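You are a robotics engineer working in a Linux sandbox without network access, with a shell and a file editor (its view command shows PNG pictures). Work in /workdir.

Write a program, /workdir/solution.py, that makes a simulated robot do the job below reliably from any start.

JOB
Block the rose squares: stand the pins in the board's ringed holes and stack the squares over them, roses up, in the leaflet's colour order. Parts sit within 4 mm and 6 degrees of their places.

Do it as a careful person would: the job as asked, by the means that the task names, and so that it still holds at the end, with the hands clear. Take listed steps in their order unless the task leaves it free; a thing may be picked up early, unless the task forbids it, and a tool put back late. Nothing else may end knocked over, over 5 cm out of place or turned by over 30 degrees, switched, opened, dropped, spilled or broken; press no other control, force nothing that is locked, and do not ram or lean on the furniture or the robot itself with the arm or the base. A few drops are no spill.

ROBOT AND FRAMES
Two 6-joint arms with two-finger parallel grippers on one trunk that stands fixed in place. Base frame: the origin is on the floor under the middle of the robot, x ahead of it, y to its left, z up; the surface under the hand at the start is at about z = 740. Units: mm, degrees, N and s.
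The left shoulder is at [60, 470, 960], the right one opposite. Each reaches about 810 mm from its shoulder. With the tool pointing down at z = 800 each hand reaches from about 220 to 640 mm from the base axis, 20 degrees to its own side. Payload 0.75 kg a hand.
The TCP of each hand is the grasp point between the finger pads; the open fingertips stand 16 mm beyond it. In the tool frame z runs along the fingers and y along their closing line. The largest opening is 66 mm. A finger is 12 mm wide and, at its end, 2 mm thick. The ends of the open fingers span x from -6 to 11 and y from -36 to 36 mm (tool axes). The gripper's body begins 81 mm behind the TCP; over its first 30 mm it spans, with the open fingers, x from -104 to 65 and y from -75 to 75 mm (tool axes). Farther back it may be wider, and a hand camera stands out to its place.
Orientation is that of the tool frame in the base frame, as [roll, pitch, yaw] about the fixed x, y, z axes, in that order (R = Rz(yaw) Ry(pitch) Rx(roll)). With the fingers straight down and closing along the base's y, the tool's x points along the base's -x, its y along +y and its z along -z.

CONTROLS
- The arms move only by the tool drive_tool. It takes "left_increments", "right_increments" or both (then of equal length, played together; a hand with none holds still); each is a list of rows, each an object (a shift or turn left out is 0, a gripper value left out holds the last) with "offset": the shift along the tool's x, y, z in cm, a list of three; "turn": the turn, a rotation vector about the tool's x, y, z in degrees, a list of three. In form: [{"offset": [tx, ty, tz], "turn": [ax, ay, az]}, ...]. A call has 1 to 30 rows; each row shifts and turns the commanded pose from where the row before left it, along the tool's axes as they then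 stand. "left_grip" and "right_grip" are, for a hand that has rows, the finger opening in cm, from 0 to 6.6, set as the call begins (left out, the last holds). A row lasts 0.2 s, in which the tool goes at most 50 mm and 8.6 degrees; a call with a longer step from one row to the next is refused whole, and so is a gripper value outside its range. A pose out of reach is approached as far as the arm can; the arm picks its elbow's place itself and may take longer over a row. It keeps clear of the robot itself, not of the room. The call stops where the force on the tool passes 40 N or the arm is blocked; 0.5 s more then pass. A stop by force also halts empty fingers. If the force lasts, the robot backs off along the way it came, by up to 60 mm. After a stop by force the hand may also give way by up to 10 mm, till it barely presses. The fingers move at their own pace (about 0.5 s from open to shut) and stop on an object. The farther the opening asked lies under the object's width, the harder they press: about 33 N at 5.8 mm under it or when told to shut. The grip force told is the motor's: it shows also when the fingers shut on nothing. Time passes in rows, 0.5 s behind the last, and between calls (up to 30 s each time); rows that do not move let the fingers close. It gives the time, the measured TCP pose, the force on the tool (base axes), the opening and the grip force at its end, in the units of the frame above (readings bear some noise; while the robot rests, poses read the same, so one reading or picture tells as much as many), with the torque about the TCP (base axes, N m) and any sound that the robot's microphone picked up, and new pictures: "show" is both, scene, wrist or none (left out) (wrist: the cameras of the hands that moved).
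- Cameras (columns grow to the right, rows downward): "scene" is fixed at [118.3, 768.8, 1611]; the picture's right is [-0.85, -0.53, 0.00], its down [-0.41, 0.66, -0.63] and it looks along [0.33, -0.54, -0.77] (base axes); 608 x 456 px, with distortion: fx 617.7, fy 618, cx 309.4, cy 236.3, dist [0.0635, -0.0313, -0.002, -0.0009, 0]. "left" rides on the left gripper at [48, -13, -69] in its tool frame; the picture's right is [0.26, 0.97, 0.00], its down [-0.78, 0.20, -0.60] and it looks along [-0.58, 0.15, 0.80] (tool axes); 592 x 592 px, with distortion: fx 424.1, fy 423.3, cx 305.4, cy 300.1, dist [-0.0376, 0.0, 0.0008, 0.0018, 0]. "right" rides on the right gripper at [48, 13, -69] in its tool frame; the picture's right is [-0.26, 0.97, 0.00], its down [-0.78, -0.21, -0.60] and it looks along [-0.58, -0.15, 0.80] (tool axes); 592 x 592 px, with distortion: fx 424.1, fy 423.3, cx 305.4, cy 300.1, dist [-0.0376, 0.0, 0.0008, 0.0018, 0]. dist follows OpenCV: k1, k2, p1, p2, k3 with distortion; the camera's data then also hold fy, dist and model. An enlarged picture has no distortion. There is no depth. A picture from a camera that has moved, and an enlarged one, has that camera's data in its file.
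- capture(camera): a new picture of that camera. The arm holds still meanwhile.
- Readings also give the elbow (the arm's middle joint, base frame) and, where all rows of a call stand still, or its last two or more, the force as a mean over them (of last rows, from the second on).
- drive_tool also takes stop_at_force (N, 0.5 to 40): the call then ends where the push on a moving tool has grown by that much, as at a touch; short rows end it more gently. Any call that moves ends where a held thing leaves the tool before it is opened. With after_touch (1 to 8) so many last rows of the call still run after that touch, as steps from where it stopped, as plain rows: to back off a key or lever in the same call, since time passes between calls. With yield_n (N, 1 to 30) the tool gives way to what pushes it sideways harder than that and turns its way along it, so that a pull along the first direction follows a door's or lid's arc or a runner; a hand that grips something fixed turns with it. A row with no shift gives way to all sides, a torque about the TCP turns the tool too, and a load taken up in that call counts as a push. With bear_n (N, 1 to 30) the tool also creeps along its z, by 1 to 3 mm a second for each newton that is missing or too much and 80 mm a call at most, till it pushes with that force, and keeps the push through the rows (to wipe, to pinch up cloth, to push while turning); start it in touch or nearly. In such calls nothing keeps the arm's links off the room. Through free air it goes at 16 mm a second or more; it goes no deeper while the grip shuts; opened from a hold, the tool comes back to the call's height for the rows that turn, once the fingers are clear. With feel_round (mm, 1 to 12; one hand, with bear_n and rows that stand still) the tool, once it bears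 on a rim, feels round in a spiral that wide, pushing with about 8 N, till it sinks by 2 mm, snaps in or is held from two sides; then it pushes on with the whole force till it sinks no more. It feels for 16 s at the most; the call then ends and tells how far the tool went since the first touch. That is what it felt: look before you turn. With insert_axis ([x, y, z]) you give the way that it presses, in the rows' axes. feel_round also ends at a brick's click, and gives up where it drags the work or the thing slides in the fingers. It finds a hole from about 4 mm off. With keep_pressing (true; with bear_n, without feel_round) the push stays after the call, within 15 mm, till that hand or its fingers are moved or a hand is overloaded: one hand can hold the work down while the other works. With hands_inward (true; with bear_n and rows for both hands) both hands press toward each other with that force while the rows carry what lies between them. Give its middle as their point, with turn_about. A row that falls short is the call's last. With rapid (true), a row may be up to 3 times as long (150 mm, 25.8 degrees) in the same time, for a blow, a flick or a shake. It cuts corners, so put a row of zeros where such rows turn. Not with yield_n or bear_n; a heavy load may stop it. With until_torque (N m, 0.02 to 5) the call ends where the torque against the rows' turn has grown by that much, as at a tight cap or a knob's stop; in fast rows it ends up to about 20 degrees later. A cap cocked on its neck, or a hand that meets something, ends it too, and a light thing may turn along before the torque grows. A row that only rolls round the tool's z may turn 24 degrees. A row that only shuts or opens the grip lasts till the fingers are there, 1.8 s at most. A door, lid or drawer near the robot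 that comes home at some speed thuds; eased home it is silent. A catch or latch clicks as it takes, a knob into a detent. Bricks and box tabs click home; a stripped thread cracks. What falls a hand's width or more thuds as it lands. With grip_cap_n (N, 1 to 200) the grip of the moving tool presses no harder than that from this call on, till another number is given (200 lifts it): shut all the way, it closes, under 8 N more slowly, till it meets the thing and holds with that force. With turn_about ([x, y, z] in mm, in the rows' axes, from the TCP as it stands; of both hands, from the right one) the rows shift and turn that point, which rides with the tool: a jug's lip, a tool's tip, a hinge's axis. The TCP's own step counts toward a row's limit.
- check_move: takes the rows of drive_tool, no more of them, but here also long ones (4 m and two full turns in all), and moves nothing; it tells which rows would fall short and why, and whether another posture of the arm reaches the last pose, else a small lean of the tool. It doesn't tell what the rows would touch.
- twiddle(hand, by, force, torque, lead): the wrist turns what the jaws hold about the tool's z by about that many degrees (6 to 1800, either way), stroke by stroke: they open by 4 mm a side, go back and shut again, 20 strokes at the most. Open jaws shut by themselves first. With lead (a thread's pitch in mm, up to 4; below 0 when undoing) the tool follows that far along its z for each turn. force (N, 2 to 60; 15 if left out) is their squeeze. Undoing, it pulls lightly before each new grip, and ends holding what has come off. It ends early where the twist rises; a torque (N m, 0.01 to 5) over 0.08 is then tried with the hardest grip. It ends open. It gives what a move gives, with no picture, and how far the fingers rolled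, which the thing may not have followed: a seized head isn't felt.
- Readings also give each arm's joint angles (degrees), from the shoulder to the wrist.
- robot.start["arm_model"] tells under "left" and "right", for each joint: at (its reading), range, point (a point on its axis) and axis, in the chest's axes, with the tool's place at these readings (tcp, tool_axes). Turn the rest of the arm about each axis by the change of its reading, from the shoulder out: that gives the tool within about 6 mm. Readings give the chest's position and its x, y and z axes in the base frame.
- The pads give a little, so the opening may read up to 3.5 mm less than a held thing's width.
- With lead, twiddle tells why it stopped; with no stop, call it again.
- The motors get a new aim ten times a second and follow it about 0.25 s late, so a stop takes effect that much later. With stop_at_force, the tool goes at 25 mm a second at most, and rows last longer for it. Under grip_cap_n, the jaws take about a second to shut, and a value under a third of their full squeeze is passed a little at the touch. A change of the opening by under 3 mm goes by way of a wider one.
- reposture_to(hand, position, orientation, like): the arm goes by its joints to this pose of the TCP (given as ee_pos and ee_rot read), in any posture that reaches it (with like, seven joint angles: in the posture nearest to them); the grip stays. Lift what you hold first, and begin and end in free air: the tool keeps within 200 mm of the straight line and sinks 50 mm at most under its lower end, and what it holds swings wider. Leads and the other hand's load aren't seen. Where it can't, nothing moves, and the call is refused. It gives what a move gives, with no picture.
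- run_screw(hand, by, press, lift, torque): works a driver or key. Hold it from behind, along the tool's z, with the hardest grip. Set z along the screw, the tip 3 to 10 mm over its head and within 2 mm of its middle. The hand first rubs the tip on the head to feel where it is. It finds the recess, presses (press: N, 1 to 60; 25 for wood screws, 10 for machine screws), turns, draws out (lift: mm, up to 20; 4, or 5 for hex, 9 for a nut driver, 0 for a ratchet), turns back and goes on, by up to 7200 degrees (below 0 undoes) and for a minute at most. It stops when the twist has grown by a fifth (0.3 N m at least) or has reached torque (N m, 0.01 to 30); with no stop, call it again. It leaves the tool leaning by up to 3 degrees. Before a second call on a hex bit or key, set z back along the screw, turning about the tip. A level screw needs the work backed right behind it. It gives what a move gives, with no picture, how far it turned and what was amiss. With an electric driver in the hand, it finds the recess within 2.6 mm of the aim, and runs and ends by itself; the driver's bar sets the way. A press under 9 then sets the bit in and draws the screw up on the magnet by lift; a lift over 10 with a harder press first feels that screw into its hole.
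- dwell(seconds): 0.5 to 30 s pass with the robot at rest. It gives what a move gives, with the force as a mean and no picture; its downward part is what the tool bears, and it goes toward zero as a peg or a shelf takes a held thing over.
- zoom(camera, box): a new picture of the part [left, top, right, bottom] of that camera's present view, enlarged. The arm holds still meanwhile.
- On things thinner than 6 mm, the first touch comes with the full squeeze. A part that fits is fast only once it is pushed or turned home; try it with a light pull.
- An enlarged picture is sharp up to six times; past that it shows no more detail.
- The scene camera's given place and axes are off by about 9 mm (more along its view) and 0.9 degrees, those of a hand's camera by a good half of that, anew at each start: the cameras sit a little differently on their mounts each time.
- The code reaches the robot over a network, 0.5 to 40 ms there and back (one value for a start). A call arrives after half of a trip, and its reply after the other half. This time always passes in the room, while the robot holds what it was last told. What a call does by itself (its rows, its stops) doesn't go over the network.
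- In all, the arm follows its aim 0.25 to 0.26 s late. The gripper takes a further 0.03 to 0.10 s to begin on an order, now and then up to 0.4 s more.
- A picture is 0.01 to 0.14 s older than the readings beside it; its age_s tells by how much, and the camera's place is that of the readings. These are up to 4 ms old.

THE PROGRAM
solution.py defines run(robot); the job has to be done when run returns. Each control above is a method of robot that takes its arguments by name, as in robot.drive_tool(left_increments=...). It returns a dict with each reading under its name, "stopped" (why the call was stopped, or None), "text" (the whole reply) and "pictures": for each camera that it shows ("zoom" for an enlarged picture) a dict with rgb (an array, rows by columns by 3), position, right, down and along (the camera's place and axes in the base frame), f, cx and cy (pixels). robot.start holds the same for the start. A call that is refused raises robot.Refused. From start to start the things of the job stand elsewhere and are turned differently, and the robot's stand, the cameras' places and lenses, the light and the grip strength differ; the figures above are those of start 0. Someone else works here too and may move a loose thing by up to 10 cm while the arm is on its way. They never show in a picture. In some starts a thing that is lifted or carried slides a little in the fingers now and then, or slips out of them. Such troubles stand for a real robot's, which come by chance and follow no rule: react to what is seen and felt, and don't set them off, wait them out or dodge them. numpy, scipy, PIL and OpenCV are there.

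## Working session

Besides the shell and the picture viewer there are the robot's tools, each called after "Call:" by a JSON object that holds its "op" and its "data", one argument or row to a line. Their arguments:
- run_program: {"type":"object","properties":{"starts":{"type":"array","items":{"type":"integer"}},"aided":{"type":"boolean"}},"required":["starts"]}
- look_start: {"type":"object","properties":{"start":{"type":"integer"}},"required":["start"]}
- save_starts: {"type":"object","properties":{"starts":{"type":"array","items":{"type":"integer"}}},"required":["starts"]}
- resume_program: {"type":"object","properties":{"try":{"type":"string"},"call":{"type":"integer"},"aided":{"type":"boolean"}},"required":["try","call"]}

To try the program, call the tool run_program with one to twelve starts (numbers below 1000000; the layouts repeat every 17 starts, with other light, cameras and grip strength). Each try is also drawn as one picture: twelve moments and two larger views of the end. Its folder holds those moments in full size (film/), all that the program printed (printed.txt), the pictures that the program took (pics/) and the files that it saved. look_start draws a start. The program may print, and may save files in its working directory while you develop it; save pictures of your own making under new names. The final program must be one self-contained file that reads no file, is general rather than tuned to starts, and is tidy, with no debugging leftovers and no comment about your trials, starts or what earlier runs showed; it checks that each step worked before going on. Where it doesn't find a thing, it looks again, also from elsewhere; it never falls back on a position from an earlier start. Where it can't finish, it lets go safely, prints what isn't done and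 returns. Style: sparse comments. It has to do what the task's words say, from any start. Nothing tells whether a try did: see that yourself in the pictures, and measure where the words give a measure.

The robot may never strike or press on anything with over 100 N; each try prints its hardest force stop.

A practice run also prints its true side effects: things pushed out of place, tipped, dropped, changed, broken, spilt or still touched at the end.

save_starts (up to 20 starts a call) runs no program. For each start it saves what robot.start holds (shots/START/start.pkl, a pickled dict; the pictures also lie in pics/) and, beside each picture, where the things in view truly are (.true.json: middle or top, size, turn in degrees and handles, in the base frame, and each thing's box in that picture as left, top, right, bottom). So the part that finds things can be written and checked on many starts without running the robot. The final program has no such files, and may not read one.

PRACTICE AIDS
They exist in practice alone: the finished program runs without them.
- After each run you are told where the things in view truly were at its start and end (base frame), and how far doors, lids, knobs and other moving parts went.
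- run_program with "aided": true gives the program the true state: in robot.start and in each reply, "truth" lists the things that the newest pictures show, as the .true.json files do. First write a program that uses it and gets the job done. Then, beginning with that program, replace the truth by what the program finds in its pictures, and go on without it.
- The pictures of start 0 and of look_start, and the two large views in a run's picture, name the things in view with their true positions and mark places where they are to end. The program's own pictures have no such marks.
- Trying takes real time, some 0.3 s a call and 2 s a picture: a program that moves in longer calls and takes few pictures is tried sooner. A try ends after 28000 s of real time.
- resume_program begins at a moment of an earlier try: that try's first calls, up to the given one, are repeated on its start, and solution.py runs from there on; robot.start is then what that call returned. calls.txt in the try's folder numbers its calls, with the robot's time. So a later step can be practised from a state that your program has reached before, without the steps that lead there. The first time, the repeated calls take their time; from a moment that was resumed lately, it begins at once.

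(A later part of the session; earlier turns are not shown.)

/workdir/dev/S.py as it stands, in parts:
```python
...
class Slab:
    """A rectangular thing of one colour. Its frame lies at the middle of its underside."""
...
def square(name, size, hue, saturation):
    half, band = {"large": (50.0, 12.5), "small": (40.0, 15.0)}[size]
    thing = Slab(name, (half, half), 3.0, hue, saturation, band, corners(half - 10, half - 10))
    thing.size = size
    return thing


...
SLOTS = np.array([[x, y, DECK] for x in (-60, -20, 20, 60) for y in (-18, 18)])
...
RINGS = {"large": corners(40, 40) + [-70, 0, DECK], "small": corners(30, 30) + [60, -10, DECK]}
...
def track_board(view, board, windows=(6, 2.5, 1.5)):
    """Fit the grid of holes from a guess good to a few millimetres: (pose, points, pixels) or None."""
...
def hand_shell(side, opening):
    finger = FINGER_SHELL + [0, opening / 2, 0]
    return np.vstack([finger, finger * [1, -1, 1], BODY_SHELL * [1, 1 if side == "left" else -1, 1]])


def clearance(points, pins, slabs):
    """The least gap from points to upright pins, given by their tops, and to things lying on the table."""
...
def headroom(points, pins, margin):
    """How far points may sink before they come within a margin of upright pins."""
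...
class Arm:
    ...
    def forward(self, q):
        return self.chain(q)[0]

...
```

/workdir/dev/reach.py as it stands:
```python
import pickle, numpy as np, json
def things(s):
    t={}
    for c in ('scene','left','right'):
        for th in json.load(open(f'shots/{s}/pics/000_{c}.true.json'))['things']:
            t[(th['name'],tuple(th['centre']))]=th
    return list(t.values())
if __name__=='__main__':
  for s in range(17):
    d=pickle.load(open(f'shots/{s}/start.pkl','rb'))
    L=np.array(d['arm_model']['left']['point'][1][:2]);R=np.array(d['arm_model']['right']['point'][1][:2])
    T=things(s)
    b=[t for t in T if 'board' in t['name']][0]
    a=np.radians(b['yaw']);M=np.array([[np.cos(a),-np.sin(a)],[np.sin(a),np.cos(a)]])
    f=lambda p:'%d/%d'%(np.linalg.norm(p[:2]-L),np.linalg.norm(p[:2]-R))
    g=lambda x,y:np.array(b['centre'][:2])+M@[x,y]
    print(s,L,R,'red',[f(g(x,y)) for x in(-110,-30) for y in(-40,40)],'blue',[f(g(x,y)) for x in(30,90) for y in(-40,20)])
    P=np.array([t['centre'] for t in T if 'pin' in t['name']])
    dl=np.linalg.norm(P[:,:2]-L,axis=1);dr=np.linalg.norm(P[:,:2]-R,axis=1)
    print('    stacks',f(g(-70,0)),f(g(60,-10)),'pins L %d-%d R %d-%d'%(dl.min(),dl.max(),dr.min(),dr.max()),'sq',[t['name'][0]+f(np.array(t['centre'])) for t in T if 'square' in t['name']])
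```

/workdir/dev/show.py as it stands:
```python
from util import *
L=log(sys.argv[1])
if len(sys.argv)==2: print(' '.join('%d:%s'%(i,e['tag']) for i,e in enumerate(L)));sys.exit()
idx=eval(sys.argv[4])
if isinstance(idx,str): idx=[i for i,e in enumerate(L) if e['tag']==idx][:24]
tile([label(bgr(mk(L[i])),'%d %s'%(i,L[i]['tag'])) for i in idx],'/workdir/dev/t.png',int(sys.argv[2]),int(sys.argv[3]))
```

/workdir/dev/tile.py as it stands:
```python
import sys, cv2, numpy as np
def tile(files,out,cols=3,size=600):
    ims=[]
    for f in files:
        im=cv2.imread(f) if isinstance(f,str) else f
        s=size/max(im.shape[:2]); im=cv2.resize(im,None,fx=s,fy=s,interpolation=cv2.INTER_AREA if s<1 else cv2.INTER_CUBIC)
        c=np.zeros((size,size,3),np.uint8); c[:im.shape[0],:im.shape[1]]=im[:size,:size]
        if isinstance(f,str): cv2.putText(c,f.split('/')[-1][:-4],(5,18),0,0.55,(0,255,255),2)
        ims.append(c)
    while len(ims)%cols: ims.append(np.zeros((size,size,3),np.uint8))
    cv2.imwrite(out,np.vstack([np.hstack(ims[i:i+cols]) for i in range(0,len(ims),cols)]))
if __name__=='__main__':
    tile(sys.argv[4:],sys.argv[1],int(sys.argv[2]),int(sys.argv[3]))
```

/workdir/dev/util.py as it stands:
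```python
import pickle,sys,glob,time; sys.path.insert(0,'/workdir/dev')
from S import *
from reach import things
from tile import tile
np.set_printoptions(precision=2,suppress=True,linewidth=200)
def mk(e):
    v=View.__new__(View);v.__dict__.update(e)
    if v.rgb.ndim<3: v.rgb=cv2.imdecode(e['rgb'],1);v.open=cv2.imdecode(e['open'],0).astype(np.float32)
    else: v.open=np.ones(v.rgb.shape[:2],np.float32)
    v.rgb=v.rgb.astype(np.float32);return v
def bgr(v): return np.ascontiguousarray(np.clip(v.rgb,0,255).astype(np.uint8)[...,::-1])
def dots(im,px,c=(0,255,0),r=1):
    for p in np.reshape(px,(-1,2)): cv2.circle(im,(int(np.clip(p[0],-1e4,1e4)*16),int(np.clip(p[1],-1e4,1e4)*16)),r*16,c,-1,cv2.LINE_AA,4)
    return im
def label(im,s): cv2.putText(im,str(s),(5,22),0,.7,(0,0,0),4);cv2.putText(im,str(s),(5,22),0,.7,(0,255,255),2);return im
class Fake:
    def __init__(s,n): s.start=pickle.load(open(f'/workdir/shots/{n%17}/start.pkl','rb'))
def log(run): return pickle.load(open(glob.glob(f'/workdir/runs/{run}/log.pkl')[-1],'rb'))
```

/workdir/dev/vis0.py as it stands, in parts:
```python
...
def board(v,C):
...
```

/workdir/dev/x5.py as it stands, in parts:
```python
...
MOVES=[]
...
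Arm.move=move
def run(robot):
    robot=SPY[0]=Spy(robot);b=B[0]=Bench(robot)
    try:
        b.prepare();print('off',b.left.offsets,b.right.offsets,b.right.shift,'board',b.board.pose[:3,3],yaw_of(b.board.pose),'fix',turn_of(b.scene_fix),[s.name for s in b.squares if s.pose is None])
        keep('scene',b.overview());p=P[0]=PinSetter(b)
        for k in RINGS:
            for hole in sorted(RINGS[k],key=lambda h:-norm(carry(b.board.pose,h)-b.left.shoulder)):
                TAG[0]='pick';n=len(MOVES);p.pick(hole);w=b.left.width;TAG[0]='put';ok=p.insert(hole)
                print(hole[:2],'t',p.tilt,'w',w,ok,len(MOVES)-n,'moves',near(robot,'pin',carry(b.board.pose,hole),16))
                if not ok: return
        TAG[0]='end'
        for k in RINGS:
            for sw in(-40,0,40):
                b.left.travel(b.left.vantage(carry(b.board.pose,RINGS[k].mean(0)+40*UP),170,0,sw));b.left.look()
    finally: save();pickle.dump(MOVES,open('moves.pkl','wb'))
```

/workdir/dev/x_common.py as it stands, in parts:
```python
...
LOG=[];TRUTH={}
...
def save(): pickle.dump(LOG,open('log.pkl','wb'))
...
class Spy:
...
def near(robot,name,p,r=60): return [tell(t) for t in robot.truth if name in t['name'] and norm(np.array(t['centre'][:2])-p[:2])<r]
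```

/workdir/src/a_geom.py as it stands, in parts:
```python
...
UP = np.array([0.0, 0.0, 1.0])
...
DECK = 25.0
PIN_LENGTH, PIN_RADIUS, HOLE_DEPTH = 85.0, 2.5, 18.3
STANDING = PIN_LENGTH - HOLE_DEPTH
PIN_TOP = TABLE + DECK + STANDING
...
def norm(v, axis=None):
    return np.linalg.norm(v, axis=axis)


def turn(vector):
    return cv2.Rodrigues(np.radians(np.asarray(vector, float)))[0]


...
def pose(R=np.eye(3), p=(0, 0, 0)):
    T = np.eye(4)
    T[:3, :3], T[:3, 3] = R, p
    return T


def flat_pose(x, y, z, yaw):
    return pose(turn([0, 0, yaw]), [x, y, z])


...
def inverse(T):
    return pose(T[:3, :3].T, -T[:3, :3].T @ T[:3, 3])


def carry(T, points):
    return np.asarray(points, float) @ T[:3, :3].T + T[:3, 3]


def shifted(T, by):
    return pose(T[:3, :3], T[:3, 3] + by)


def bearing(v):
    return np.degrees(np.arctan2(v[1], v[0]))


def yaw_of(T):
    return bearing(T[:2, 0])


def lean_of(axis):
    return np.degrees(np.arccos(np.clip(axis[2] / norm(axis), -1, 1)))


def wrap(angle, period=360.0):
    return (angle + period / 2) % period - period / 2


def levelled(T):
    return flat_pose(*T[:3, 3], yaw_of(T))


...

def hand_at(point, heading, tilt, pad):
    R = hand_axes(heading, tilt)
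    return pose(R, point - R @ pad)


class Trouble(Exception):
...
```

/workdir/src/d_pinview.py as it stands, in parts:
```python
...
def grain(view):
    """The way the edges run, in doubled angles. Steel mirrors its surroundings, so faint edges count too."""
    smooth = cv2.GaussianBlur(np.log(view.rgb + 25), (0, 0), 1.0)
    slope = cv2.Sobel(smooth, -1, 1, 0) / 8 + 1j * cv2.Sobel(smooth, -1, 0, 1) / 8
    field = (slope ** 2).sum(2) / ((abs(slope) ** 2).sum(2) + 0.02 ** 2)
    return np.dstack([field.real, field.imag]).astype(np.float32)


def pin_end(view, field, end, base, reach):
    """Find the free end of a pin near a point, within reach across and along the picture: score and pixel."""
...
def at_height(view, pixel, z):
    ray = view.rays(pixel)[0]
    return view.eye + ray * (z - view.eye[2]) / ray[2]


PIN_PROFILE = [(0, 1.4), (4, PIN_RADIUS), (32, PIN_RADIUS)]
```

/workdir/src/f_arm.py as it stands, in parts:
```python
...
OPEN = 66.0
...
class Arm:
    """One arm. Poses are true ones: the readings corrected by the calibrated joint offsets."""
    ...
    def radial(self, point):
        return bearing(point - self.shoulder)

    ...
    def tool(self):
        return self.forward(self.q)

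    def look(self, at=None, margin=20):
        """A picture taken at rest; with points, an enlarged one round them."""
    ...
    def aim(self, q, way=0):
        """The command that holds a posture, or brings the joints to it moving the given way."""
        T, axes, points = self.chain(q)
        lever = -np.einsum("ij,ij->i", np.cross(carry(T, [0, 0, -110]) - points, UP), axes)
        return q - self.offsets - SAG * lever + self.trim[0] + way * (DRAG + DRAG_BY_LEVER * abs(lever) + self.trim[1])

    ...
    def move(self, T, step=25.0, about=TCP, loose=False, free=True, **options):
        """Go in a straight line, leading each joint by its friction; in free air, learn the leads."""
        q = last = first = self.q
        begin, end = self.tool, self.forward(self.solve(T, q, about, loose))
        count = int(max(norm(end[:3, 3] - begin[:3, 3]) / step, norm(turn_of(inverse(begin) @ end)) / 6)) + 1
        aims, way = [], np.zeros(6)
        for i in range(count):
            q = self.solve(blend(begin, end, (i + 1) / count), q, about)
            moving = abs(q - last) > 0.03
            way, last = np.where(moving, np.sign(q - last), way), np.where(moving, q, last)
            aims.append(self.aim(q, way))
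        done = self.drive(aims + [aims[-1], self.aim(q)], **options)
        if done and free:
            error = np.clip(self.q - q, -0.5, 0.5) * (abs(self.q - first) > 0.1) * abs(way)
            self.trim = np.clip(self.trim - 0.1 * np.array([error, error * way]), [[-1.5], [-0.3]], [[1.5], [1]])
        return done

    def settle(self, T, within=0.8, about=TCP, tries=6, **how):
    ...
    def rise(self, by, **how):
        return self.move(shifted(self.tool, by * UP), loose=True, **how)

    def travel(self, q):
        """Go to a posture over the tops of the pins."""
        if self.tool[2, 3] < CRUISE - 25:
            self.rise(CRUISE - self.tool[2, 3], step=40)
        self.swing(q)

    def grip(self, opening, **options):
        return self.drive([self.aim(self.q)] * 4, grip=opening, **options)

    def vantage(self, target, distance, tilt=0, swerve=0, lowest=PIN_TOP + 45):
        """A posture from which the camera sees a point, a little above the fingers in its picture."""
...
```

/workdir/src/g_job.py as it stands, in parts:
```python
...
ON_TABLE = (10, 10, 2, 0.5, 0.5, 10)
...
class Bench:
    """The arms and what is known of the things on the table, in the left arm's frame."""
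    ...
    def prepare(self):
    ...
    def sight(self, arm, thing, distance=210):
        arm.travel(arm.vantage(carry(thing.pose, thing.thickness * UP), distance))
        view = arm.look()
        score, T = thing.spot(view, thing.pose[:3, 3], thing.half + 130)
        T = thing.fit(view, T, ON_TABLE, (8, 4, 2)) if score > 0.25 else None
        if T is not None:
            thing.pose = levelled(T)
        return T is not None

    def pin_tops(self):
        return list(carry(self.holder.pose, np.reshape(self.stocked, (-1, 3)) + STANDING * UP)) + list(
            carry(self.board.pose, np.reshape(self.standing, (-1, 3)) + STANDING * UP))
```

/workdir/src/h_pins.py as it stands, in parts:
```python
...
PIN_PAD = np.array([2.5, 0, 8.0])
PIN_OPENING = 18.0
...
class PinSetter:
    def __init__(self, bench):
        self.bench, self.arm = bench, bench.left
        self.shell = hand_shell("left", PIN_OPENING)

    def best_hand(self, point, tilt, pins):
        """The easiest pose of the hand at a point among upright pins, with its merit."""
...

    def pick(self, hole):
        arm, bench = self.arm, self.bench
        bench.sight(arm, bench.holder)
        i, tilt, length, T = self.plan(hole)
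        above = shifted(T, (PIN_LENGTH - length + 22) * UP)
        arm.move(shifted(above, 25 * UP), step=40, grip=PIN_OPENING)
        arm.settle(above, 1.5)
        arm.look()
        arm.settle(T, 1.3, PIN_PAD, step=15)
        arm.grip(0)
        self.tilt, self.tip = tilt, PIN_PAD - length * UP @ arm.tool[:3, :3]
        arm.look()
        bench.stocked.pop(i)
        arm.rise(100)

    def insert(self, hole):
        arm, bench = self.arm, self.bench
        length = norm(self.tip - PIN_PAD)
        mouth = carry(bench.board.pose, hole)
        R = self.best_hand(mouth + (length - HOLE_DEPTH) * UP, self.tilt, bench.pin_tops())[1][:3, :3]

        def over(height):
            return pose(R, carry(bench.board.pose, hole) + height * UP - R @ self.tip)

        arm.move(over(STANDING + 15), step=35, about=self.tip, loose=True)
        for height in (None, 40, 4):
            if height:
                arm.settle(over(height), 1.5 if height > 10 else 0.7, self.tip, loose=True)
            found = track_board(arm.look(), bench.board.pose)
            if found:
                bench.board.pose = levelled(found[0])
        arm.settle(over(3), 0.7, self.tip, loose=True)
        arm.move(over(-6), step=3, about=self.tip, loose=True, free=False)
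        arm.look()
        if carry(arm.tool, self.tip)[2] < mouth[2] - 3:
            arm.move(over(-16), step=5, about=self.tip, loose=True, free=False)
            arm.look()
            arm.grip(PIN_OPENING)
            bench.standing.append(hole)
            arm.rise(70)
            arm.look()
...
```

View /workdir/dev/t.png

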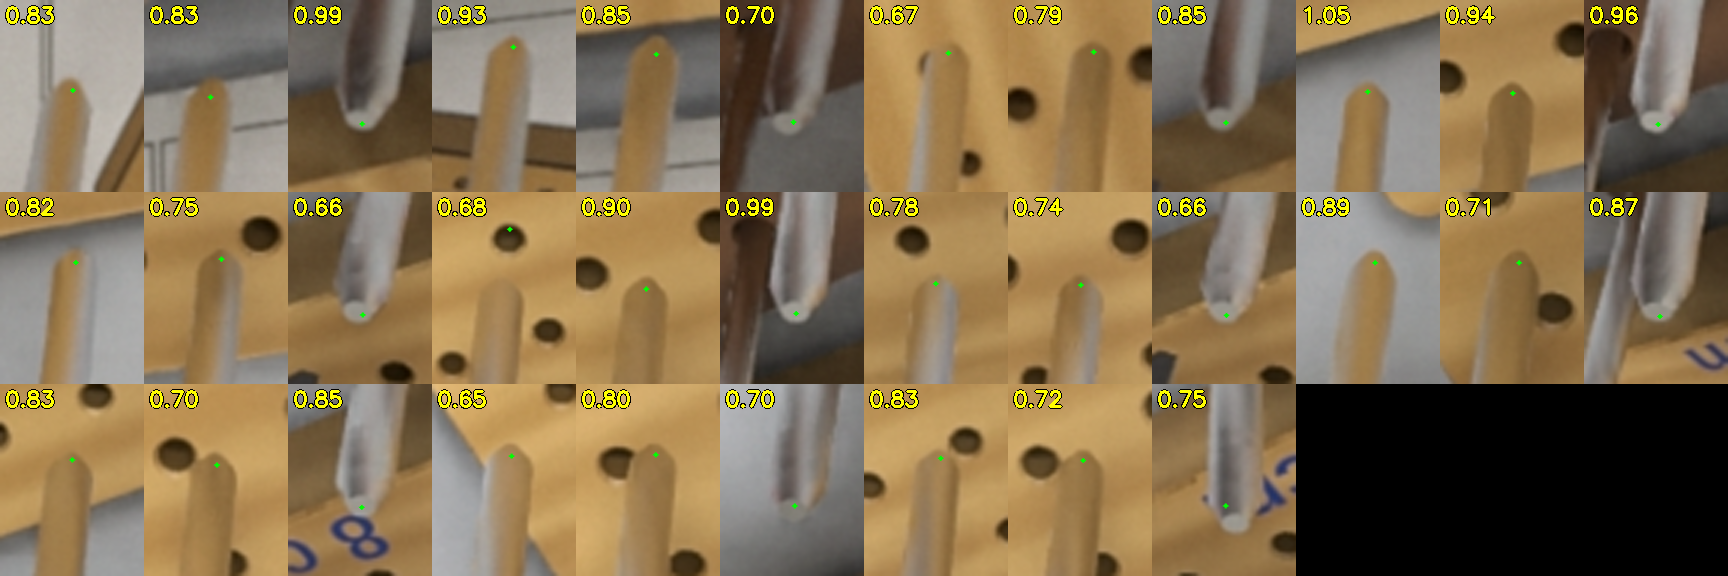

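```bash
cd /workdir
python3 - <<'E'
def sub(f,a,b):
    t=open(f).read();assert a in t,(f,a);open(f,'w').write(t.replace(a,b))
sub('src/d_pinview.py','[(0, 1.4), (4, PIN_RADIUS)','[(0, 1.2), (4.5, PIN_RADIUS)')
sub('src/f_arm.py','''            aims.append(self.aim(q, way))
''','''            aims += [self.aim(first, way)] * (i == 0) + [self.aim(q, way)]
''')
sub('src/g_job.py','''        arm.travel(arm.vantage(carry(thing.pose, thing.thickness * UP), distance))
''','''        arm.travel(arm.vantage(carry(thing.pose, thing.thickness * UP), distance))
        if arm.width < OPEN - 5:
            arm.grip(OPEN)
''')
sub('src/g_job.py','''    def pin_tops(self):''','''    def follow_board(self, view):
        found = track_board(view, self.board.pose)
        if found:
            self.board.pose = levelled(found[0])
        return bool(found)

    def pin_tops(self):''')
t=open('src/h_pins.py').read();t=t[:t.index('    def pick(self')]
t+='''    def pick(self, hole):
        arm, bench = self.arm, self.bench
        if not bench.sight(arm, bench.holder):
            raise Trouble("the pin block was not found")
        i, tilt, length, T = self.plan(hole)
        foot = carry(bench.holder.pose, bench.stocked[i] - HOLE_DEPTH * UP)
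        top = foot + PIN_LENGTH * UP
        arm.move(shifted(T, (PIN_LENGTH - length + 45) * UP), step=40)
        arm.settle(shifted(T, (PIN_LENGTH - length + 22) * UP), 2.0, grip=PIN_OPENING)
        view = arm.look()
        score, pixel = pin_end(view, grain(view), top, foot, (8, 6))
        if score < 0.55:
            return False
        lean = at_height(view, pixel, top[2]) - top
        T = shifted(T, lean * length / PIN_LENGTH)
        arm.settle(T, 1.3, PIN_PAD, step=12)
        arm.grip(0)
        if arm.width < 2:
            return False
        self.length = carry(arm.tool, PIN_PAD)[2] - foot[2] + self.excess
        self.tip = PIN_PAD + self.length * np.array([np.sin(np.radians(tilt)), 0, np.cos(np.radians(tilt))])
        bench.stocked.pop(i)
        arm.move(shifted(arm.tool, 24 * UP - 0.25 * lean), step=6, free=False)
        arm.rise(78)
        return True

    def over(self, hole, height):
        """The hand's pose with the held pin upright and its tip at a height over a hole."""
        down = self.tip - PIN_PAD
        return hand_at(carry(self.bench.board.pose, hole) + height * UP, self.heading, bearing([down[2], down[0]]), self.tip)

    def measure(self, hole):
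        """Find the hole and the pin's tip, the tip against two backgrounds."""
        arm, fields = self.arm, []
        for height in (48, 32):
            arm.settle(self.over(hole, height), 2.5, self.tip, loose=True)
            view = arm.look()
            self.bench.follow_board(view)
            fields.append(grain(view))
        pad = carry(arm.tool, PIN_PAD)
        score, pixel = pin_end(view, np.mean(fields, 0), carry(arm.tool, self.tip), pad, (3, 12))
        if score < 0.5:
            raise Trouble("the pin's tip was not seen")
        self.tip = carry(inverse(arm.tool), at_height(view, pixel, pad[2] - self.length))

    def insert(self, hole):
        arm, bench = self.arm, self.bench
        down = self.tip - PIN_PAD
        grasp = carry(bench.board.pose, hole) + (self.length - HOLE_DEPTH) * UP
        self.heading = heading_of(self.best_hand(grasp, bearing([down[2], down[0]]), bench.pin_tops())[1])
        arm.move(self.over(hole, STANDING + 15), step=35, about=self.tip, loose=True)
        for _ in range(6):
            self.measure(hole)
            arm.settle(self.over(hole, 5), 1.5, self.tip, loose=True)
            bench.follow_board(arm.look())
            arm.settle(self.over(hole, 4), 0.7, self.tip, loose=True)
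            for goal in (7, 13, 19):
                arm.move(self.over(hole, -goal), step=3, about=self.tip, loose=True, free=False)
                depth = (carry(bench.board.pose, hole) - carry(arm.tool, self.tip))[2]
                if depth < goal - 4.5:
                    break
            if depth > 11:
                arm.grip(PIN_OPENING)
                bench.standing.append(hole)
                arm.move(self.over(hole, 16), step=12, about=self.tip, loose=True)
                return self.stands(arm.look(), hole)
            self.tip = PIN_PAD + (self.tip - PIN_PAD) * (1 - depth / self.length)
            self.length -= depth
            arm.move(self.over(hole, 12), step=6, about=self.tip, loose=True)
        return False

    def stands(self, view, hole):
        mouth = carry(self.bench.board.pose, hole)
        top = mouth + STANDING * UP
        score, pixel = pin_end(view, grain(view), top, mouth, (5, 5))
        return score > 0.55 and norm(at_height(view, pixel, top[2]) - top) < 5


'''
t=t.replace('''        self.shell = hand_shell("left", PIN_OPENING)
''','''        self.shell, self.excess = hand_shell("left", PIN_OPENING), 0.0
''')
open('src/h_pins.py','w').write(t)
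sub('src/a_geom.py','''def hand_at(''','''def heading_of(T):
    return bearing(T[:2, 1]) - 90


def hand_at(''')
E
cat > src/i_squares.py <<'E'
# ---------------------------------------------------------------- the squares

ROSE_PAD = np.array([2.5, 0, 11.5])
ROSE_GRIP, ROSE_TOP = 11.0, 15.0
TAKE_OPENING, LEAVE_OPENING = 56.0, 46.0
IN_HAND = (4, 3, 2, 4, 4, 6)


class Stacker:
    def __init__(self, bench):
        self.bench, self.stacks = bench, {"large": [], "small": []}
        self.shell = hand_shell("left", LEAVE_OPENING)

    def seat(self, square):
        """Where a square is to lie."""
        return self.bench.board.pose @ pose(p=RINGS[square.size].mean(0) + ROSE_TOP * len(self.stacks[square.size]) * UP)

    def placings(self, square):
        """Ways for the left hand to thread a square: cost, tilt, heading and how far it has to be let fall."""
        arm, rose, ways = self.bench.left, carry(self.seat(square), ROSE_GRIP * UP), []
        for tilt, swerve in itertools.product(range(15, 46, 5), range(-48, 49, 8)):
            heading = arm.radial(rose) + swerve
            T = hand_at(rose, heading, tilt, ROSE_PAD)
            strain = max(arm.strain(T), arm.strain(shifted(T, 80 * UP)))
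            if strain < np.inf:
                fall = max(0, -headroom(carry(T, self.shell), self.bench.pin_tops(), 4))
                if rose[2] - ROSE_GRIP + fall < PIN_TOP - 14:
                    ways.append((strain + fall / 4 + abs(tilt - 25) / 10, tilt, heading, fall))
        return sorted(ways)

    def taking(self, arm, T, tilt, headings):
        """The easiest of some headings for the hand at the rose of a square lying at T: cost and pose."""
        bench, rose, best = self.bench, carry(T, ROSE_GRIP * UP), (np.inf, None)
        shell = hand_shell(arm.side, TAKE_OPENING)
        for heading in headings:
            hand = hand_at(rose, heading, tilt, ROSE_PAD)
            cost = max(arm.strain(hand), arm.strain(shifted(hand, 100 * UP)))
            if cost < best[0] and abs(wrap(heading - arm.radial(rose))) < 65:
                gap = clearance(carry(hand, shell), bench.pin_tops(), [bench.board, bench.holder])
                cost += max(0, 10 - gap) if gap > 3 else np.inf
                best = min(best, (cost, hand), key=lambda option: option[0])
        return best

    def plan(self, square, T, ways):
        """The best way to take a square from T straight to its pins: cost, the hand's pose there, and the way."""
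        best = (np.inf, None, None)
        for way in ways:
            if way[0] < best[0]:
                heading = way[2] - yaw_of(self.bench.board.pose) + yaw_of(T)
                cost, hand = self.taking(self.bench.left, T, way[1], heading + np.arange(0, 360, 90))
                best = min(best, (cost + way[0], hand, way), key=lambda option: option[0])
        return best

    def take(self, arm, square, hand):
        arm.move(shifted(hand, max(40, arm.tool[2, 3] - hand[2, 3] - 20) * UP), step=40, grip=TAKE_OPENING)
        arm.settle(shifted(hand, 30 * UP), 2.0)
        found = square.fit(arm.look(), square.pose, ON_TABLE, (6, 3, 2))
        if found is None:
            return None
        hand = levelled(found) @ inverse(square.pose) @ hand
        square.pose = levelled(found)
        arm.settle(shifted(hand, 6 * UP), 1.5, ROSE_PAD, step=12)
        arm.move(hand, 3, ROSE_PAD, free=False)
        arm.grip(0)
        held = inverse(arm.tool) @ square.pose
        arm.look()
        arm.move(shifted(arm.tool, 12 * UP), step=6)
        arm.rise(PIN_TOP + 22 - square.pose[2, 3] - 12)
        return held

    def in_hand(self, arm, square, held):
        view = arm.look()
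        found = square.fit(view, arm.tool @ held, IN_HAND)
        return None if found is None else inverse(arm.tool) @ found

    def thread(self, square, held, way):
        arm, bench = self.bench.left, self.bench
        _, tilt, heading, fall = way
        quarter = 90 * round(wrap(heading + yaw_of(arm.tool @ held) - heading_of(arm.tool) - yaw_of(bench.board.pose)) / 90)

        def over(height):
            seat = self.seat(square)
            return shifted(seat @ flat_pose(0, 0, 0, quarter), (bench.board.pose[2, 3] + DECK + height - seat[2, 3]) * UP) @ inverse(held)

        back = turn([0, 0, heading]) @ [-1, 0, 0]
        for d, h in ((110, 50), (60, 80), (0, 60)):
            arm.move(shifted(over(STANDING + h), d * back), step=35)
            arm.look()
        arm.settle(over(STANDING + 20), 2.0)
        found = self.in_hand(arm, square, held)
        held = held if found is None else found
        arm.settle(over(STANDING + 5), 0.8, held[:3, 3])
        arm.look()
        arm.move(over(STANDING - 12), 3, held[:3, 3], free=False)
        self.in_hand(arm, square, held)
        rest = ROSE_TOP * len(self.stacks[square.size])
        arm.move(over(rest + max(fall, 2)), 6, held[:3, 3], free=False)
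        self.in_hand(arm, square, held)
        arm.grip(LEAVE_OPENING)
        arm.move(over(STANDING + 5), 10, held[:3, 3])
        arm.look()
        self.stacks[square.size].append(square)


E
python3 - <<'E'
t=open('/workdir/dev/x5.py').read();t=t[:t.index('def run(')]
t+='''_fit=Slab.fit
def fit(self,view,guess,*a,**k):
    T=_fit(self,view,guess,*a,**k)
    if LOG and TAG[0]!='cal': LOG[-1].setdefault('fits',[]).append((self.name,guess,T,getattr(self,'support',None)))
    return T
Slab.fit=fit
_m=PinSetter.measure
def measure(self,hole):
    t=self.tip;_m(self,hole);print('   tip',(self.tip-t).round(1),'len %.1f'%self.length,end='')
PinSetter.measure=measure
def run(robot):
    robot=SPY[0]=Spy(robot);b=B[0]=Bench(robot)
    try:
        b.prepare();p=P[0]=PinSetter(b)
        for k in RINGS:
            for hole in sorted(RINGS[k],key=lambda h:-norm(carry(b.board.pose,h)-b.left.shoulder)):
                TAG[0]='pick';n=len(MOVES);ok=p.pick(hole);w=b.left.width;TAG[0]='put';ok=ok and p.insert(hole)
                print(hole[:2],'w',w,ok,len(MOVES)-n,[s[10:] for s in near(robot,'pin',carry(b.board.pose,hole),22)])
                if not ok: return
        s=Stacker(b)
        for q in b.squares:
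            TAG[0]=q.name;ways=s.placings(q)
            if s.plan(q,q.pose,ways)[1] is None: print(q.name,'out of reach');continue
            b.sight(b.left,q);cost,hand,way=s.plan(q,q.pose,ways);held=s.take(b.left,q,hand);print(q.name,np.round(way,1),b.left.width,held is not None)
            if held is None: return
            s.thread(q,held,way);print(near(robot,'square',s.seat(q)[:3,3],40))
    finally: save();pickle.dump(MOVES,open('moves.pkl','wb'))
'''
open('/workdir/dev/x6.py','w').write(t)
E
python3 dev/build.py dev/x_common.py dev/x6.py
```

```text
(no output)
```

Call:
{"op": "run_program", "data": {
  "starts": [0,4],
  "aided": true
}}

```text
start 0: the program ran to its end; ended at 87 s after 72 calls; force stops 0; side effects: none; picture: runs/013_start0/film.png
truly, at the start (base frame, mm): blocking board middle [524.0, 151.0, 752.0], turned 179.0 degrees; blocking pin middle [304.0, 206.0, 789.0], turned -97.0 degrees; blocking pin middle [339.0, 201.0, 789.0], turned -97.0 degrees; blocking pin middle [299.0, 166.0, 789.0], turned -97.0 degrees; blocking pin middle [334.0, 161.0, 789.0], turned -97.0 degrees; large rose square middle [357.0, 409.0, 747.0], turned 87.0 degrees; large rose square middle [515.0, -69.0, 747.0], turned 151.0 degrees; large rose square middle [552.0, 332.0, 747.0], turned -145.0 degrees; large rose square middle [333.0, -56.0, 747.0], turned -85.0 degrees; blocking pin middle [293.0, 126.0, 789.0], turned -97.0 degrees; blocking pin middle [329.0, 122.0, 789.0], turned -97.0 degrees; blocking pin middle [288.0, 87.0, 789.0], turned -97.0 degrees; blocking pin middle [324.0, 82.0, 789.0], turned -97.0 degrees; small rose square middle [352.0, -235.0, 747.0], turned 138.0 degrees; small rose square middle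 [638.0, 495.0, 747.0], turned 133.0 degrees; small rose square middle [609.0, -226.0, 747.0], turned 118.0 degrees
truly, at the end (base frame, mm): blocking board middle [524.0, 151.0, 752.0], turned 179.0 degrees; blocking pin middle [632.0, 110.0, 790.0], turned -80.0 degrees; blocking pin middle [338.0, 201.0, 789.0], turned -97.0 degrees; blocking pin middle [298.0, 165.0, 789.0], turned -97.0 degrees; blocking pin middle [333.0, 161.0, 788.0], turned -97.0 degrees; large rose square middle [357.0, 409.0, 747.0], turned 87.0 degrees; large rose square middle [515.0, -69.0, 747.0], turned 151.0 degrees; large rose square middle [552.0, 332.0, 747.0], turned -145.0 degrees; large rose square middle [333.0, -56.0, 747.0], turned -85.0 degrees; blocking pin middle [293.0, 126.0, 789.0], turned -97.0 degrees; blocking pin middle [329.0, 121.0, 789.0], turned -97.0 degrees; blocking pin middle [288.0, 86.0, 789.0], turned -97.0 degrees; blocking pin middle [324.0, 82.0, 789.0], turned -97.0 degrees; small rose square middle [352.0, -235.0, 747.0], turned 138.0 degrees; small rose square middle [638.0, 495.0, 747.0], turned 133.0 degrees; small rose square middle [609.0, -226.0, 747.0], turned 118.0 degrees
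   tip [ 0.8 -0.  -0.6] len 72.7[-110.   40.] w 3.8 False 14 ['[632, 110, 790] yaw -80.0 tilt 2 z [747.0, 832.0]']

start 4: the program crashed; ended at 368 s after 297 calls; force stops 0; side effects: blocking pin block tipped; blocking pin6 is still touched; picture: runs/013_start4/film.png
truly, at the start (base frame, mm): blocking board middle [582.0, 178.0, 752.0], turned -84.0 degrees; blocking pin middle [356.0, 182.0, 789.0], turned -83.0 degrees; blocking pin middle [392.0, 187.0, 789.0], turned -83.0 degrees; blocking pin middle [362.0, 142.0, 789.0], turned -83.0 degrees; blocking pin middle [397.0, 147.0, 789.0], turned -83.0 degrees; large rose square middle [494.0, 411.0, 747.0], turned -86.0 degrees; large rose square middle [605.0, -42.0, 747.0], turned -80.0 degrees; large rose square middle [634.0, 394.0, 747.0], turned -107.0 degrees; large rose square middle [405.0, -37.0, 747.0], turned -98.0 degrees; blocking pin middle [367.0, 103.0, 789.0], turned -83.0 degrees; blocking pin middle [402.0, 107.0, 789.0], turned -83.0 degrees; blocking pin middle [372.0, 63.0, 789.0], turned -83.0 degrees; blocking pin middle [407.0, 68.0, 789.0], turned -83.0 degrees; small rose square middle [457.0, -197.0, 747.0], turned -129.0 degrees; small rose square middle [366.0, 452.0, 747.0], turned 177.0 degrees; small rose square middle [678.0, -234.0, 747.0], turned 73.0 degrees
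truly, at the end (base frame, mm): blocking board middle [582.0, 178.0, 752.0], turned -84.0 degrees; blocking pin middle [617.0, 212.0, 790.0], turned -73.0 degrees; blocking pin middle [537.0, 203.0, 790.0], turned -69.0 degrees; blocking pin middle [610.0, 291.0, 789.0], turned -66.0 degrees; blocking pin middle [610.0, 91.0, 790.0], turned -81.0 degrees; large rose square middle [494.0, 411.0, 747.0], turned -86.0 degrees; large rose square middle [605.0, -42.0, 747.0], turned -80.0 degrees; large rose square middle [634.0, 394.0, 747.0], turned -107.0 degrees; large rose square middle [408.0, -48.0, 747.0], turned -96.0 degrees; blocking pin middle [530.0, 283.0, 789.0], turned -69.0 degrees; blocking pin middle [606.0, 147.0, 845.0], turned -101.0 degrees; blocking pin middle [628.0, 119.0, 815.0], turned -92.0 degrees; blocking pin middle [629.0, 116.0, 779.0], turned -97.0 degrees; small rose square middle [457.0, -197.0, 747.0], turned -129.0 degrees; small rose square middle [366.0, 452.0, 747.0], turned 177.0 degrees; small rose square middle [678.0, -234.0, 747.0], turned 73.0 degrees
   tip [ 3.9  0.1 -1.4] len 72.6[-30.  40.] w 3.4 True 21 ['[617, 212, 790] yaw -73.0 tilt 2 z [747.0, 832.0]']
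   tip [ 5.1  0.2 -1.8] len 72.3[-110.   40.] w 3.8 True 20 ['[610, 292, 789] yaw -66.0 tilt 0 z [747.0, 832.0]']
   tip [ 6.1  0.1 -2.2] len 71.7[-30. -40.] w 3.4 True 23 ['[539, 204, 790] yaw -81.0 tilt 2 z [747.0, 832.0]']
   tip [ 5.   0.2 -1.8] len 72.2   tip [ 3.7 -0.2 -1.9] len 70.3[-110.  -40.] w 3.4 True 31 ['[530, 282, 790] yaw -69.0 tilt 1 z [747.0, 832.0]']
   tip [ 6.   0.  -3.7] len 71.5   tip [ 2.1 -0.2 -2.1] len 70.0[90. 20.] w 3.4 True 32 ['[610, 91, 790] yaw -81.0 tilt 2 z [747.0, 832.0]']
   tip [ 6.5  0.1 -2.9] len 74.3Traceback (most recent call last):
  File "<frozen runpy>", line 203, in _run_module_as_main
  File "<frozen runpy>", line 88, in _run_code
  File "solution.py", line 1114, in run
    TAG[0]='pick';n=len(MOVES);ok=p.pick(hole);w=b.left.width;TAG[0]='put';ok=ok and p.insert(hole)
                                                                                     ~~~~~~~~^^^^^^
  File "solution.py", line 936, in insert
    self.measure(hole)
    ~~~~~~~~~~~~^^^^^^
  File "solution.py", line 1106, in measure
    t=self.tip;_m(self,hole);print('   tip',(self.tip-t).round(1),'len %.1f'%self.length,end='')
               ~~^^^^^^^^^^^
  File "solution.py", line 926, in measure
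    raise Trouble("the pin's tip was not seen")
<run_path>.Trouble: the pin's tip was not seen
```

```bash
cd /workdir && python3 dev/show.py 013_start4 | cut -c100-; python3 dev/show.py 013_start4 5 340 "[12,13,14,42,43,44,51,52,53,54]"; cat > dev/m1.py <<'E'
from util import *
M=pickle.load(open(f'runs/{sys.argv[1]}/moves.pkl','rb'));A=Arm(Fake(0),'left')
for i in eval(sys.argv[2]):
    m=M[i];print(i,(m['T'][:3,3]-A.forward(m['q0'])[:3,3]).round(0),'z%.0f'%m['T'][2,3],m['e'].round(1),m['F'],(m['q']-m['cmd']).round(1),m['k'].get('free',''))
E
python3 dev/m1.py 013_start4 "range(-14,0)";python3 dev/m1.py 013_start4 "range(0,21)"; cat > dev/tr.py <<'E'
from util import *
L=log(sys.argv[1])
for i in eval(sys.argv[2]):
    print(i,L[i]['tag'],[(*map(int,t['centre']),t['tilt']) for t in L[i]['truth'] if sys.argv[3] in t['name'] and (len(sys.argv)<5 or eval(sys.argv[4]))])
E
python3 dev/tr.py 013_start4 "[12,13,18,19,24,25,30,31,39,40,48,49,50,51]" pin "t['centre'][0]<450"
```

```text
:put 16:put 17:put 18:pick 19:pick 20:put 21:put 22:put 23:put 24:pick 25:pick 26:put 27:put 28:put 29:put 30:pick 31:pick 32:put 33:put 34:put 35:put 36:put 37:put 38:put 39:pick 40:pick 41:put 42:put 43:put 44:put 45:put 46:put 47:put 48:pick 49:pick 50:put 51:put 52:put 53:put 54:put
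-14 [-0. -0. 78.] z926 [ 0.7  0.9 -4. ] [3.6, -4.3, -1.7] [-0.1  1.8  0.6 -0.3 -0.2  0. ] 
-13 [170.  93.   5.] z927 [-0.5  0.6 -3.1] [1.6, -0.5, -3.2] [-0.1  1.9  0.5  0.1  0.  -0. ] 
-12 [ -0.  -1. -31.] z894 [ 1.  -0.7 -0.1] [3.3, -2.3, -0.7] [-0.   1.9  0.1 -0.   0.1 -0. ] 
-11 [ -1.   1. -16.] z878 [-0.4 -0.5 -0.7] [-7.9, 4.0, -2.3] [-0.   1.7  0.5  0.  -0.1 -0.1] 
-10 [ -1.   1. -26.] z851 [ 5.8 -2.2 14.4] [8.4, -5.2, 4.0] [-0.1  0.5  0.4  0.  -0.4 -0.2] 
-9 [ -4.   1. -14.] z851 [1.2 0.4 3.5] [-6.1, 4.3, 0.1] [-0.1  1.3  0.5 -0.   0.  -0. ] 
-8 [-1. -1. -3.] z851 [1.4 0.3 0.8] [-0.4, 1.3, -0.1] [-0.1  1.8 -0.  -0.3  0.3  0.3] 
-7 [-2. -0. -2.] z850 [ 1.5 -0.5  0.7] [-5.3, 3.6, -2.3] [-0.1  1.6  0.4 -0.2 -0.2  0.2] 
-6 [-1.  0. -1.] z850 [0.3 0.  1.1] [6.5, -3.9, 0.4] [-0.1  1.4  0.6  0.  -0.2 -0.3] 
-5 [-0. -0. -1.] z850 [ 0.3 -0.1  0.7] [-8.4, 5.3, -2.0] [-0.   1.5  0.6 -0.  -0.2 -0.1] 
-4 [ -0.  -0. -12.] z839 [ 5.1 -1.5 10.7] [-8.6, 5.5, 1.8] [-0.2  0.8  0.2  0.2 -0.1 -0.2] False
-3 [-4.  0. 12.] z861 [ 0.1 -0.6 -1.9] [3.4, -2.5, -0.7] [ 0.   1.8  0.4 -0.1 -0.2  0.3] 
-2 [-0.  0. 38.] z897 [1.  0.8 1.6] [-1.3, 1.2, -0.6] [-0.   1.6  0.3 -0.4  0.2  0.2] 
-1 [ -1.  -1. -18.] z881 [ 1.5 -0.9  0.7] [2.9, 0.0, -1.5] [-0.   1.9 -0.1 -0.1  0.3  0. ] 
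0 [ 19.  59. -17.] z882 [ 0.1 -1.6 -0.1] [3.4, -4.7, -0.8] [ 0.2  1.3  0.2 -0.2 -0.  -0. ] 
1 [ -0.   2. -23.] z859 [ 0.1 -0.3  0.6] [2.8, -2.0, -0.4] [-0.   1.2  0.1  0.3  0.5 -0.4] 
2 [  4.  -1. -35.] z825 [-0.2  0.6 -0.8] [-1.5, 2.4, -2.6] [ 0.   1.3  0.4 -0.3  0.1  0.5] 
3 [-1.  0. 24.] z849 [-1.2  0.1 -0.5] [-2.8, 1.8, -3.1] [ 0.1  1.2  0.5 -0.2  0.   0.4] False
4 [-0. -0. 78.] z927 [-1.   1.2  0.3] [2.3, -1.8, -1.2] [ 0.   0.9  0.7 -0.2  0.1  0.3] 
5 [214.  70.  -0.] z926 [-0.1 -2.1 -0. ] [1.4, -0.9, -0.6] [ 0.2  1.6  0.4 -0.  -0.1  0.1] 
6 [  0.   2. -34.] z893 [ 0.9 -1.1 -0.4] [15.2, -7.1, 1.6] [ 0.1  1.7  0.2  0.1 -0.  -0. ] 
7 [ -1.   2. -16.] z876 [-1.1  1.6  0.2] [-10.5, 4.6, -3.4] [-0.   1.3  0.8 -0.1  0.1  0.2] 
8 [ -0.  -1. -27.] z849 [ 1.  -1.3  2. ] [11.3, -5.1, 0.4] [ 0.1  1.5  0.3  0.1  0.1 -0.1] 
9 [-1.  1. -2.] z849 [-1.4  1.3 -3.7] [12.4, -5.3, -1.2] [-0.   1.7  0.7 -0.  -0.1  0.1] 
10 [ 1. -1.  4.] z849 [-1.   0.  -0.6] [-1.7, -0.1, -0.8] [ 0.   1.6  0.4  0.1  0.3 -0.3] 
11 [ 0. -0. -1.] z848 [0.8 0.7 1.9] [-13.7, 6.1, -2.4] [-0.1  1.6 -0.1  0.1  0.7 -0. ] 
12 [-1. -1. -2.] z848 [ 0.1  1.1 -0.6] [-7.9, 2.9, -3.1] [-0.1  1.6  0.5 -0.1  0.1  0.1] 
13 [-0. -1.  1.] z848 [1.5 0.1 2.6] [5.3, -3.1, 0.4] [-0.1  1.6 -0.1  0.1  0.6 -0. ] 
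14 [-1. -0. -2.] z848 [0.5 0.5 0.1] [-4.7, 1.0, -1.6] [-0.   1.5  0.4 -0.   0.1  0.1] 
15 [-1. -1.  0.] z848 [ 0.6 -0.3  2.2] [3.8, -2.2, 0.3] [ 0.   1.5 -0.  -0.1  0.6  0.2] 
16 [-1.  0. -2.] z848 [ 1.1 -0.6  1.2] [3.5, -3.0, -0.9] [0.  1.6 0.1 0.  0.2 0.1] 
17 [ -1.   0. -12.] z837 [-0.6  0.4 -0.7] [3.3, -0.6, -0.1] [ 0.   1.4  0.7 -0.  -0.2  0.1] False
18 [ 1. -1. -5.] z831 [-1.1 -0.  -1. ] [0.7, -1.0, -1.3] [0.  1.6 0.3 0.1 0.3 0. ] False
19 [ 1. -0. -5.] z825 [-0.6  0.  -0.1] [-12.7, 6.2, -0.7] [ 0.1  1.5  0.3 -0.   0.3  0.2] False
20 [ 0. -0. 35.] z860 [-1.1  0.4 -3.1] [-1.3, 1.5, -3.9] [ 0.   1.6  1.  -0.1 -0.4  0.3] 
12 pick [(404, 144, 788, 4), (440, 138, 788, 5), (399, 104, 788, 4), (435, 99, 788, 5), (393, 64, 788, 5), (430, 59, 788, 6), (388, 24, 788, 4), (420, 20, 788, 5)]
13 pick [(404, 144, 788, 4), (440, 138, 788, 5), (399, 104, 788, 4), (435, 99, 788, 5), (393, 64, 788, 5), (430, 59, 788, 6), (388, 24, 788, 4), (420, 20, 788, 5)]
18 pick [(441, 138, 788, 6), (400, 104, 788, 4), (435, 99, 788, 5), (394, 64, 788, 5), (430, 59, 788, 6), (388, 25, 788, 4), (420, 20, 788, 5)]
19 pick [(441, 138, 788, 6), (400, 104, 788, 4), (435, 99, 788, 5), (394, 64, 788, 5), (430, 59, 788, 6), (388, 25, 788, 4), (420, 20, 788, 5)]
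24 pick [(441, 138, 788, 6), (435, 99, 788, 5), (394, 64, 788, 5), (430, 59, 788, 6), (388, 25, 788, 5), (420, 20, 788, 5)]
25 pick [(441, 138, 788, 6), (435, 99, 788, 5), (394, 64, 788, 5), (430, 59, 788, 6), (388, 25, 788, 5), (420, 20, 788, 5)]
30 pick [(435, 99, 788, 5), (394, 65, 788, 5), (430, 59, 788, 6), (389, 25, 788, 5), (420, 21, 788, 5)]
31 pick [(435, 99, 788, 5), (394, 65, 788, 5), (430, 59, 788, 6), (389, 25, 788, 5), (420, 21, 788, 5)]
39 pick [(435, 100, 788, 5), (430, 60, 788, 6), (388, 26, 788, 5), (420, 21, 788, 5)]
40 pick [(435, 100, 788, 5), (430, 60, 788, 6), (388, 26, 788, 5), (420, 21, 788, 5)]
48 pick [(430, 60, 788, 6), (388, 26, 788, 5), (420, 21, 788, 5)]
49 pick [(430, 60, 788, 6), (388, 26, 788, 5), (420, 21, 788, 5)]
50 put []
51 put []
```

View /workdir/dev/t.png

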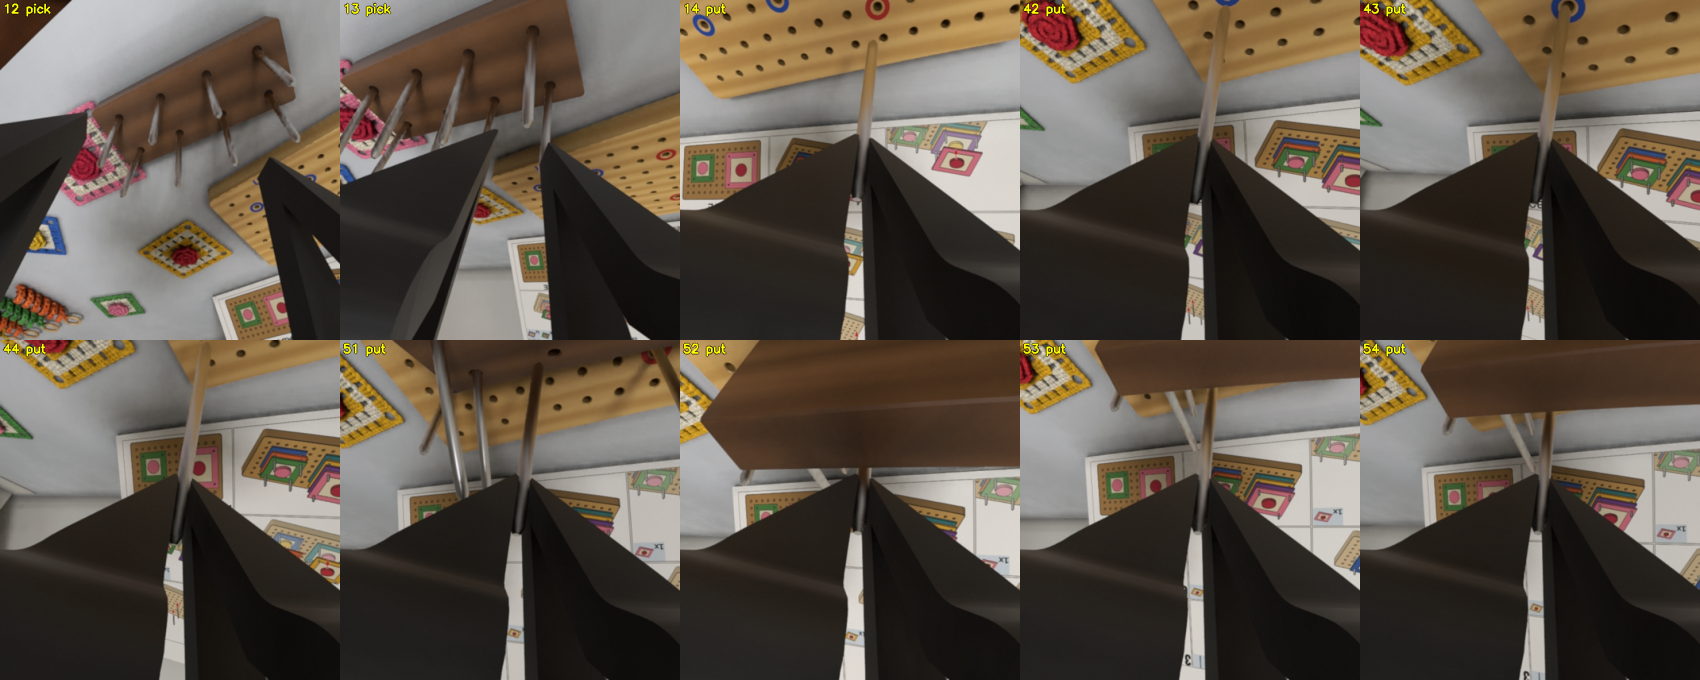

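```bash
cd /workdir && python3 dev/show.py 013_start4 3 560 "[48,49,50]"; python3 dev/m1.py 013_start4 "range(-20,-12)"; cat > dev/v6.py <<'E'
from util import *
L=log('013_start4');e=L[49];M=pickle.load(open('runs/013_start4/moves.pkl','rb'));A=Arm(Fake(4),'left')
T=M[-15]['T'];T=shifted(T,-24*UP);print(heading_of(T)-A.radial(T[:3,3]),180-lean_of(T[:3,2]))
print(carry(inverse(T),carry(e['holder'],SLOTS+STANDING*UP)).round(0));print(e['holder'][:3,3],yaw_of(e['holder']))
E
python3 dev/v6.py
```

```text
-20 [-1. -0. 32.] z857 [ 1.4 -0.9  0. ] [0.0, 0.8, -1.6] [ 0.1  1.9  0.1 -0.5  0.1  0.3] 
-19 [-0. -0. 40.] z897 [ 0.3  1.3 -0.6] [0.0, -0.2, -1.1] [-0.   1.5  0.9 -0.5 -0.3  0.5] 
-18 [ 34. -34. -18.] z883 [ 2.  -0.5  0.9] [6.7, -6.1, 1.0] [-0.1  1.5  0.1 -0.3  0.1 -0. ] 
-17 [ -2.   0. -24.] z860 [-0.   0.6  0.2] [-4.8, 5.4, -2.9] [-0.   1.3  0.5 -0.3  0.2  0.1] 
-16 [  5.  -6. -34.] z826 [-0.3 -0.5  1.1] [-2.5, -0.2, -0.1] [-0.   1.3  0.3  0.1  0.2 -0.2] 
-15 [-2.  2. 24.] z851 [ 0.1 -0.5 -2.6] [4.9, -7.0, -2.4] [-0.   1.8  0.2  0.1  0.1 -0.1] False
-14 [-0. -0. 78.] z926 [ 0.7  0.9 -4. ] [3.6, -4.3, -1.7] [-0.1  1.8  0.6 -0.3 -0.2  0. ] 
-13 [170.  93.   5.] z927 [-0.5  0.6 -3.1] [1.6, -0.5, -3.2] [-0.1  1.9  0.5  0.1  0.  -0. ] 
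-0.03958479482520971 24.053339871397725
[[-19. -31.   6.]
 [  6. -54.  -5.]
 [  4.   0.  -4.]
 [ 29. -23. -16.]
 [ 27.  31. -15.]
 [ 52.   8. -26.]
 [ 50.  62. -25.]
 [ 76.  39. -36.]]
[416.18  92.48 737.5 ] 82.27715449115958
```

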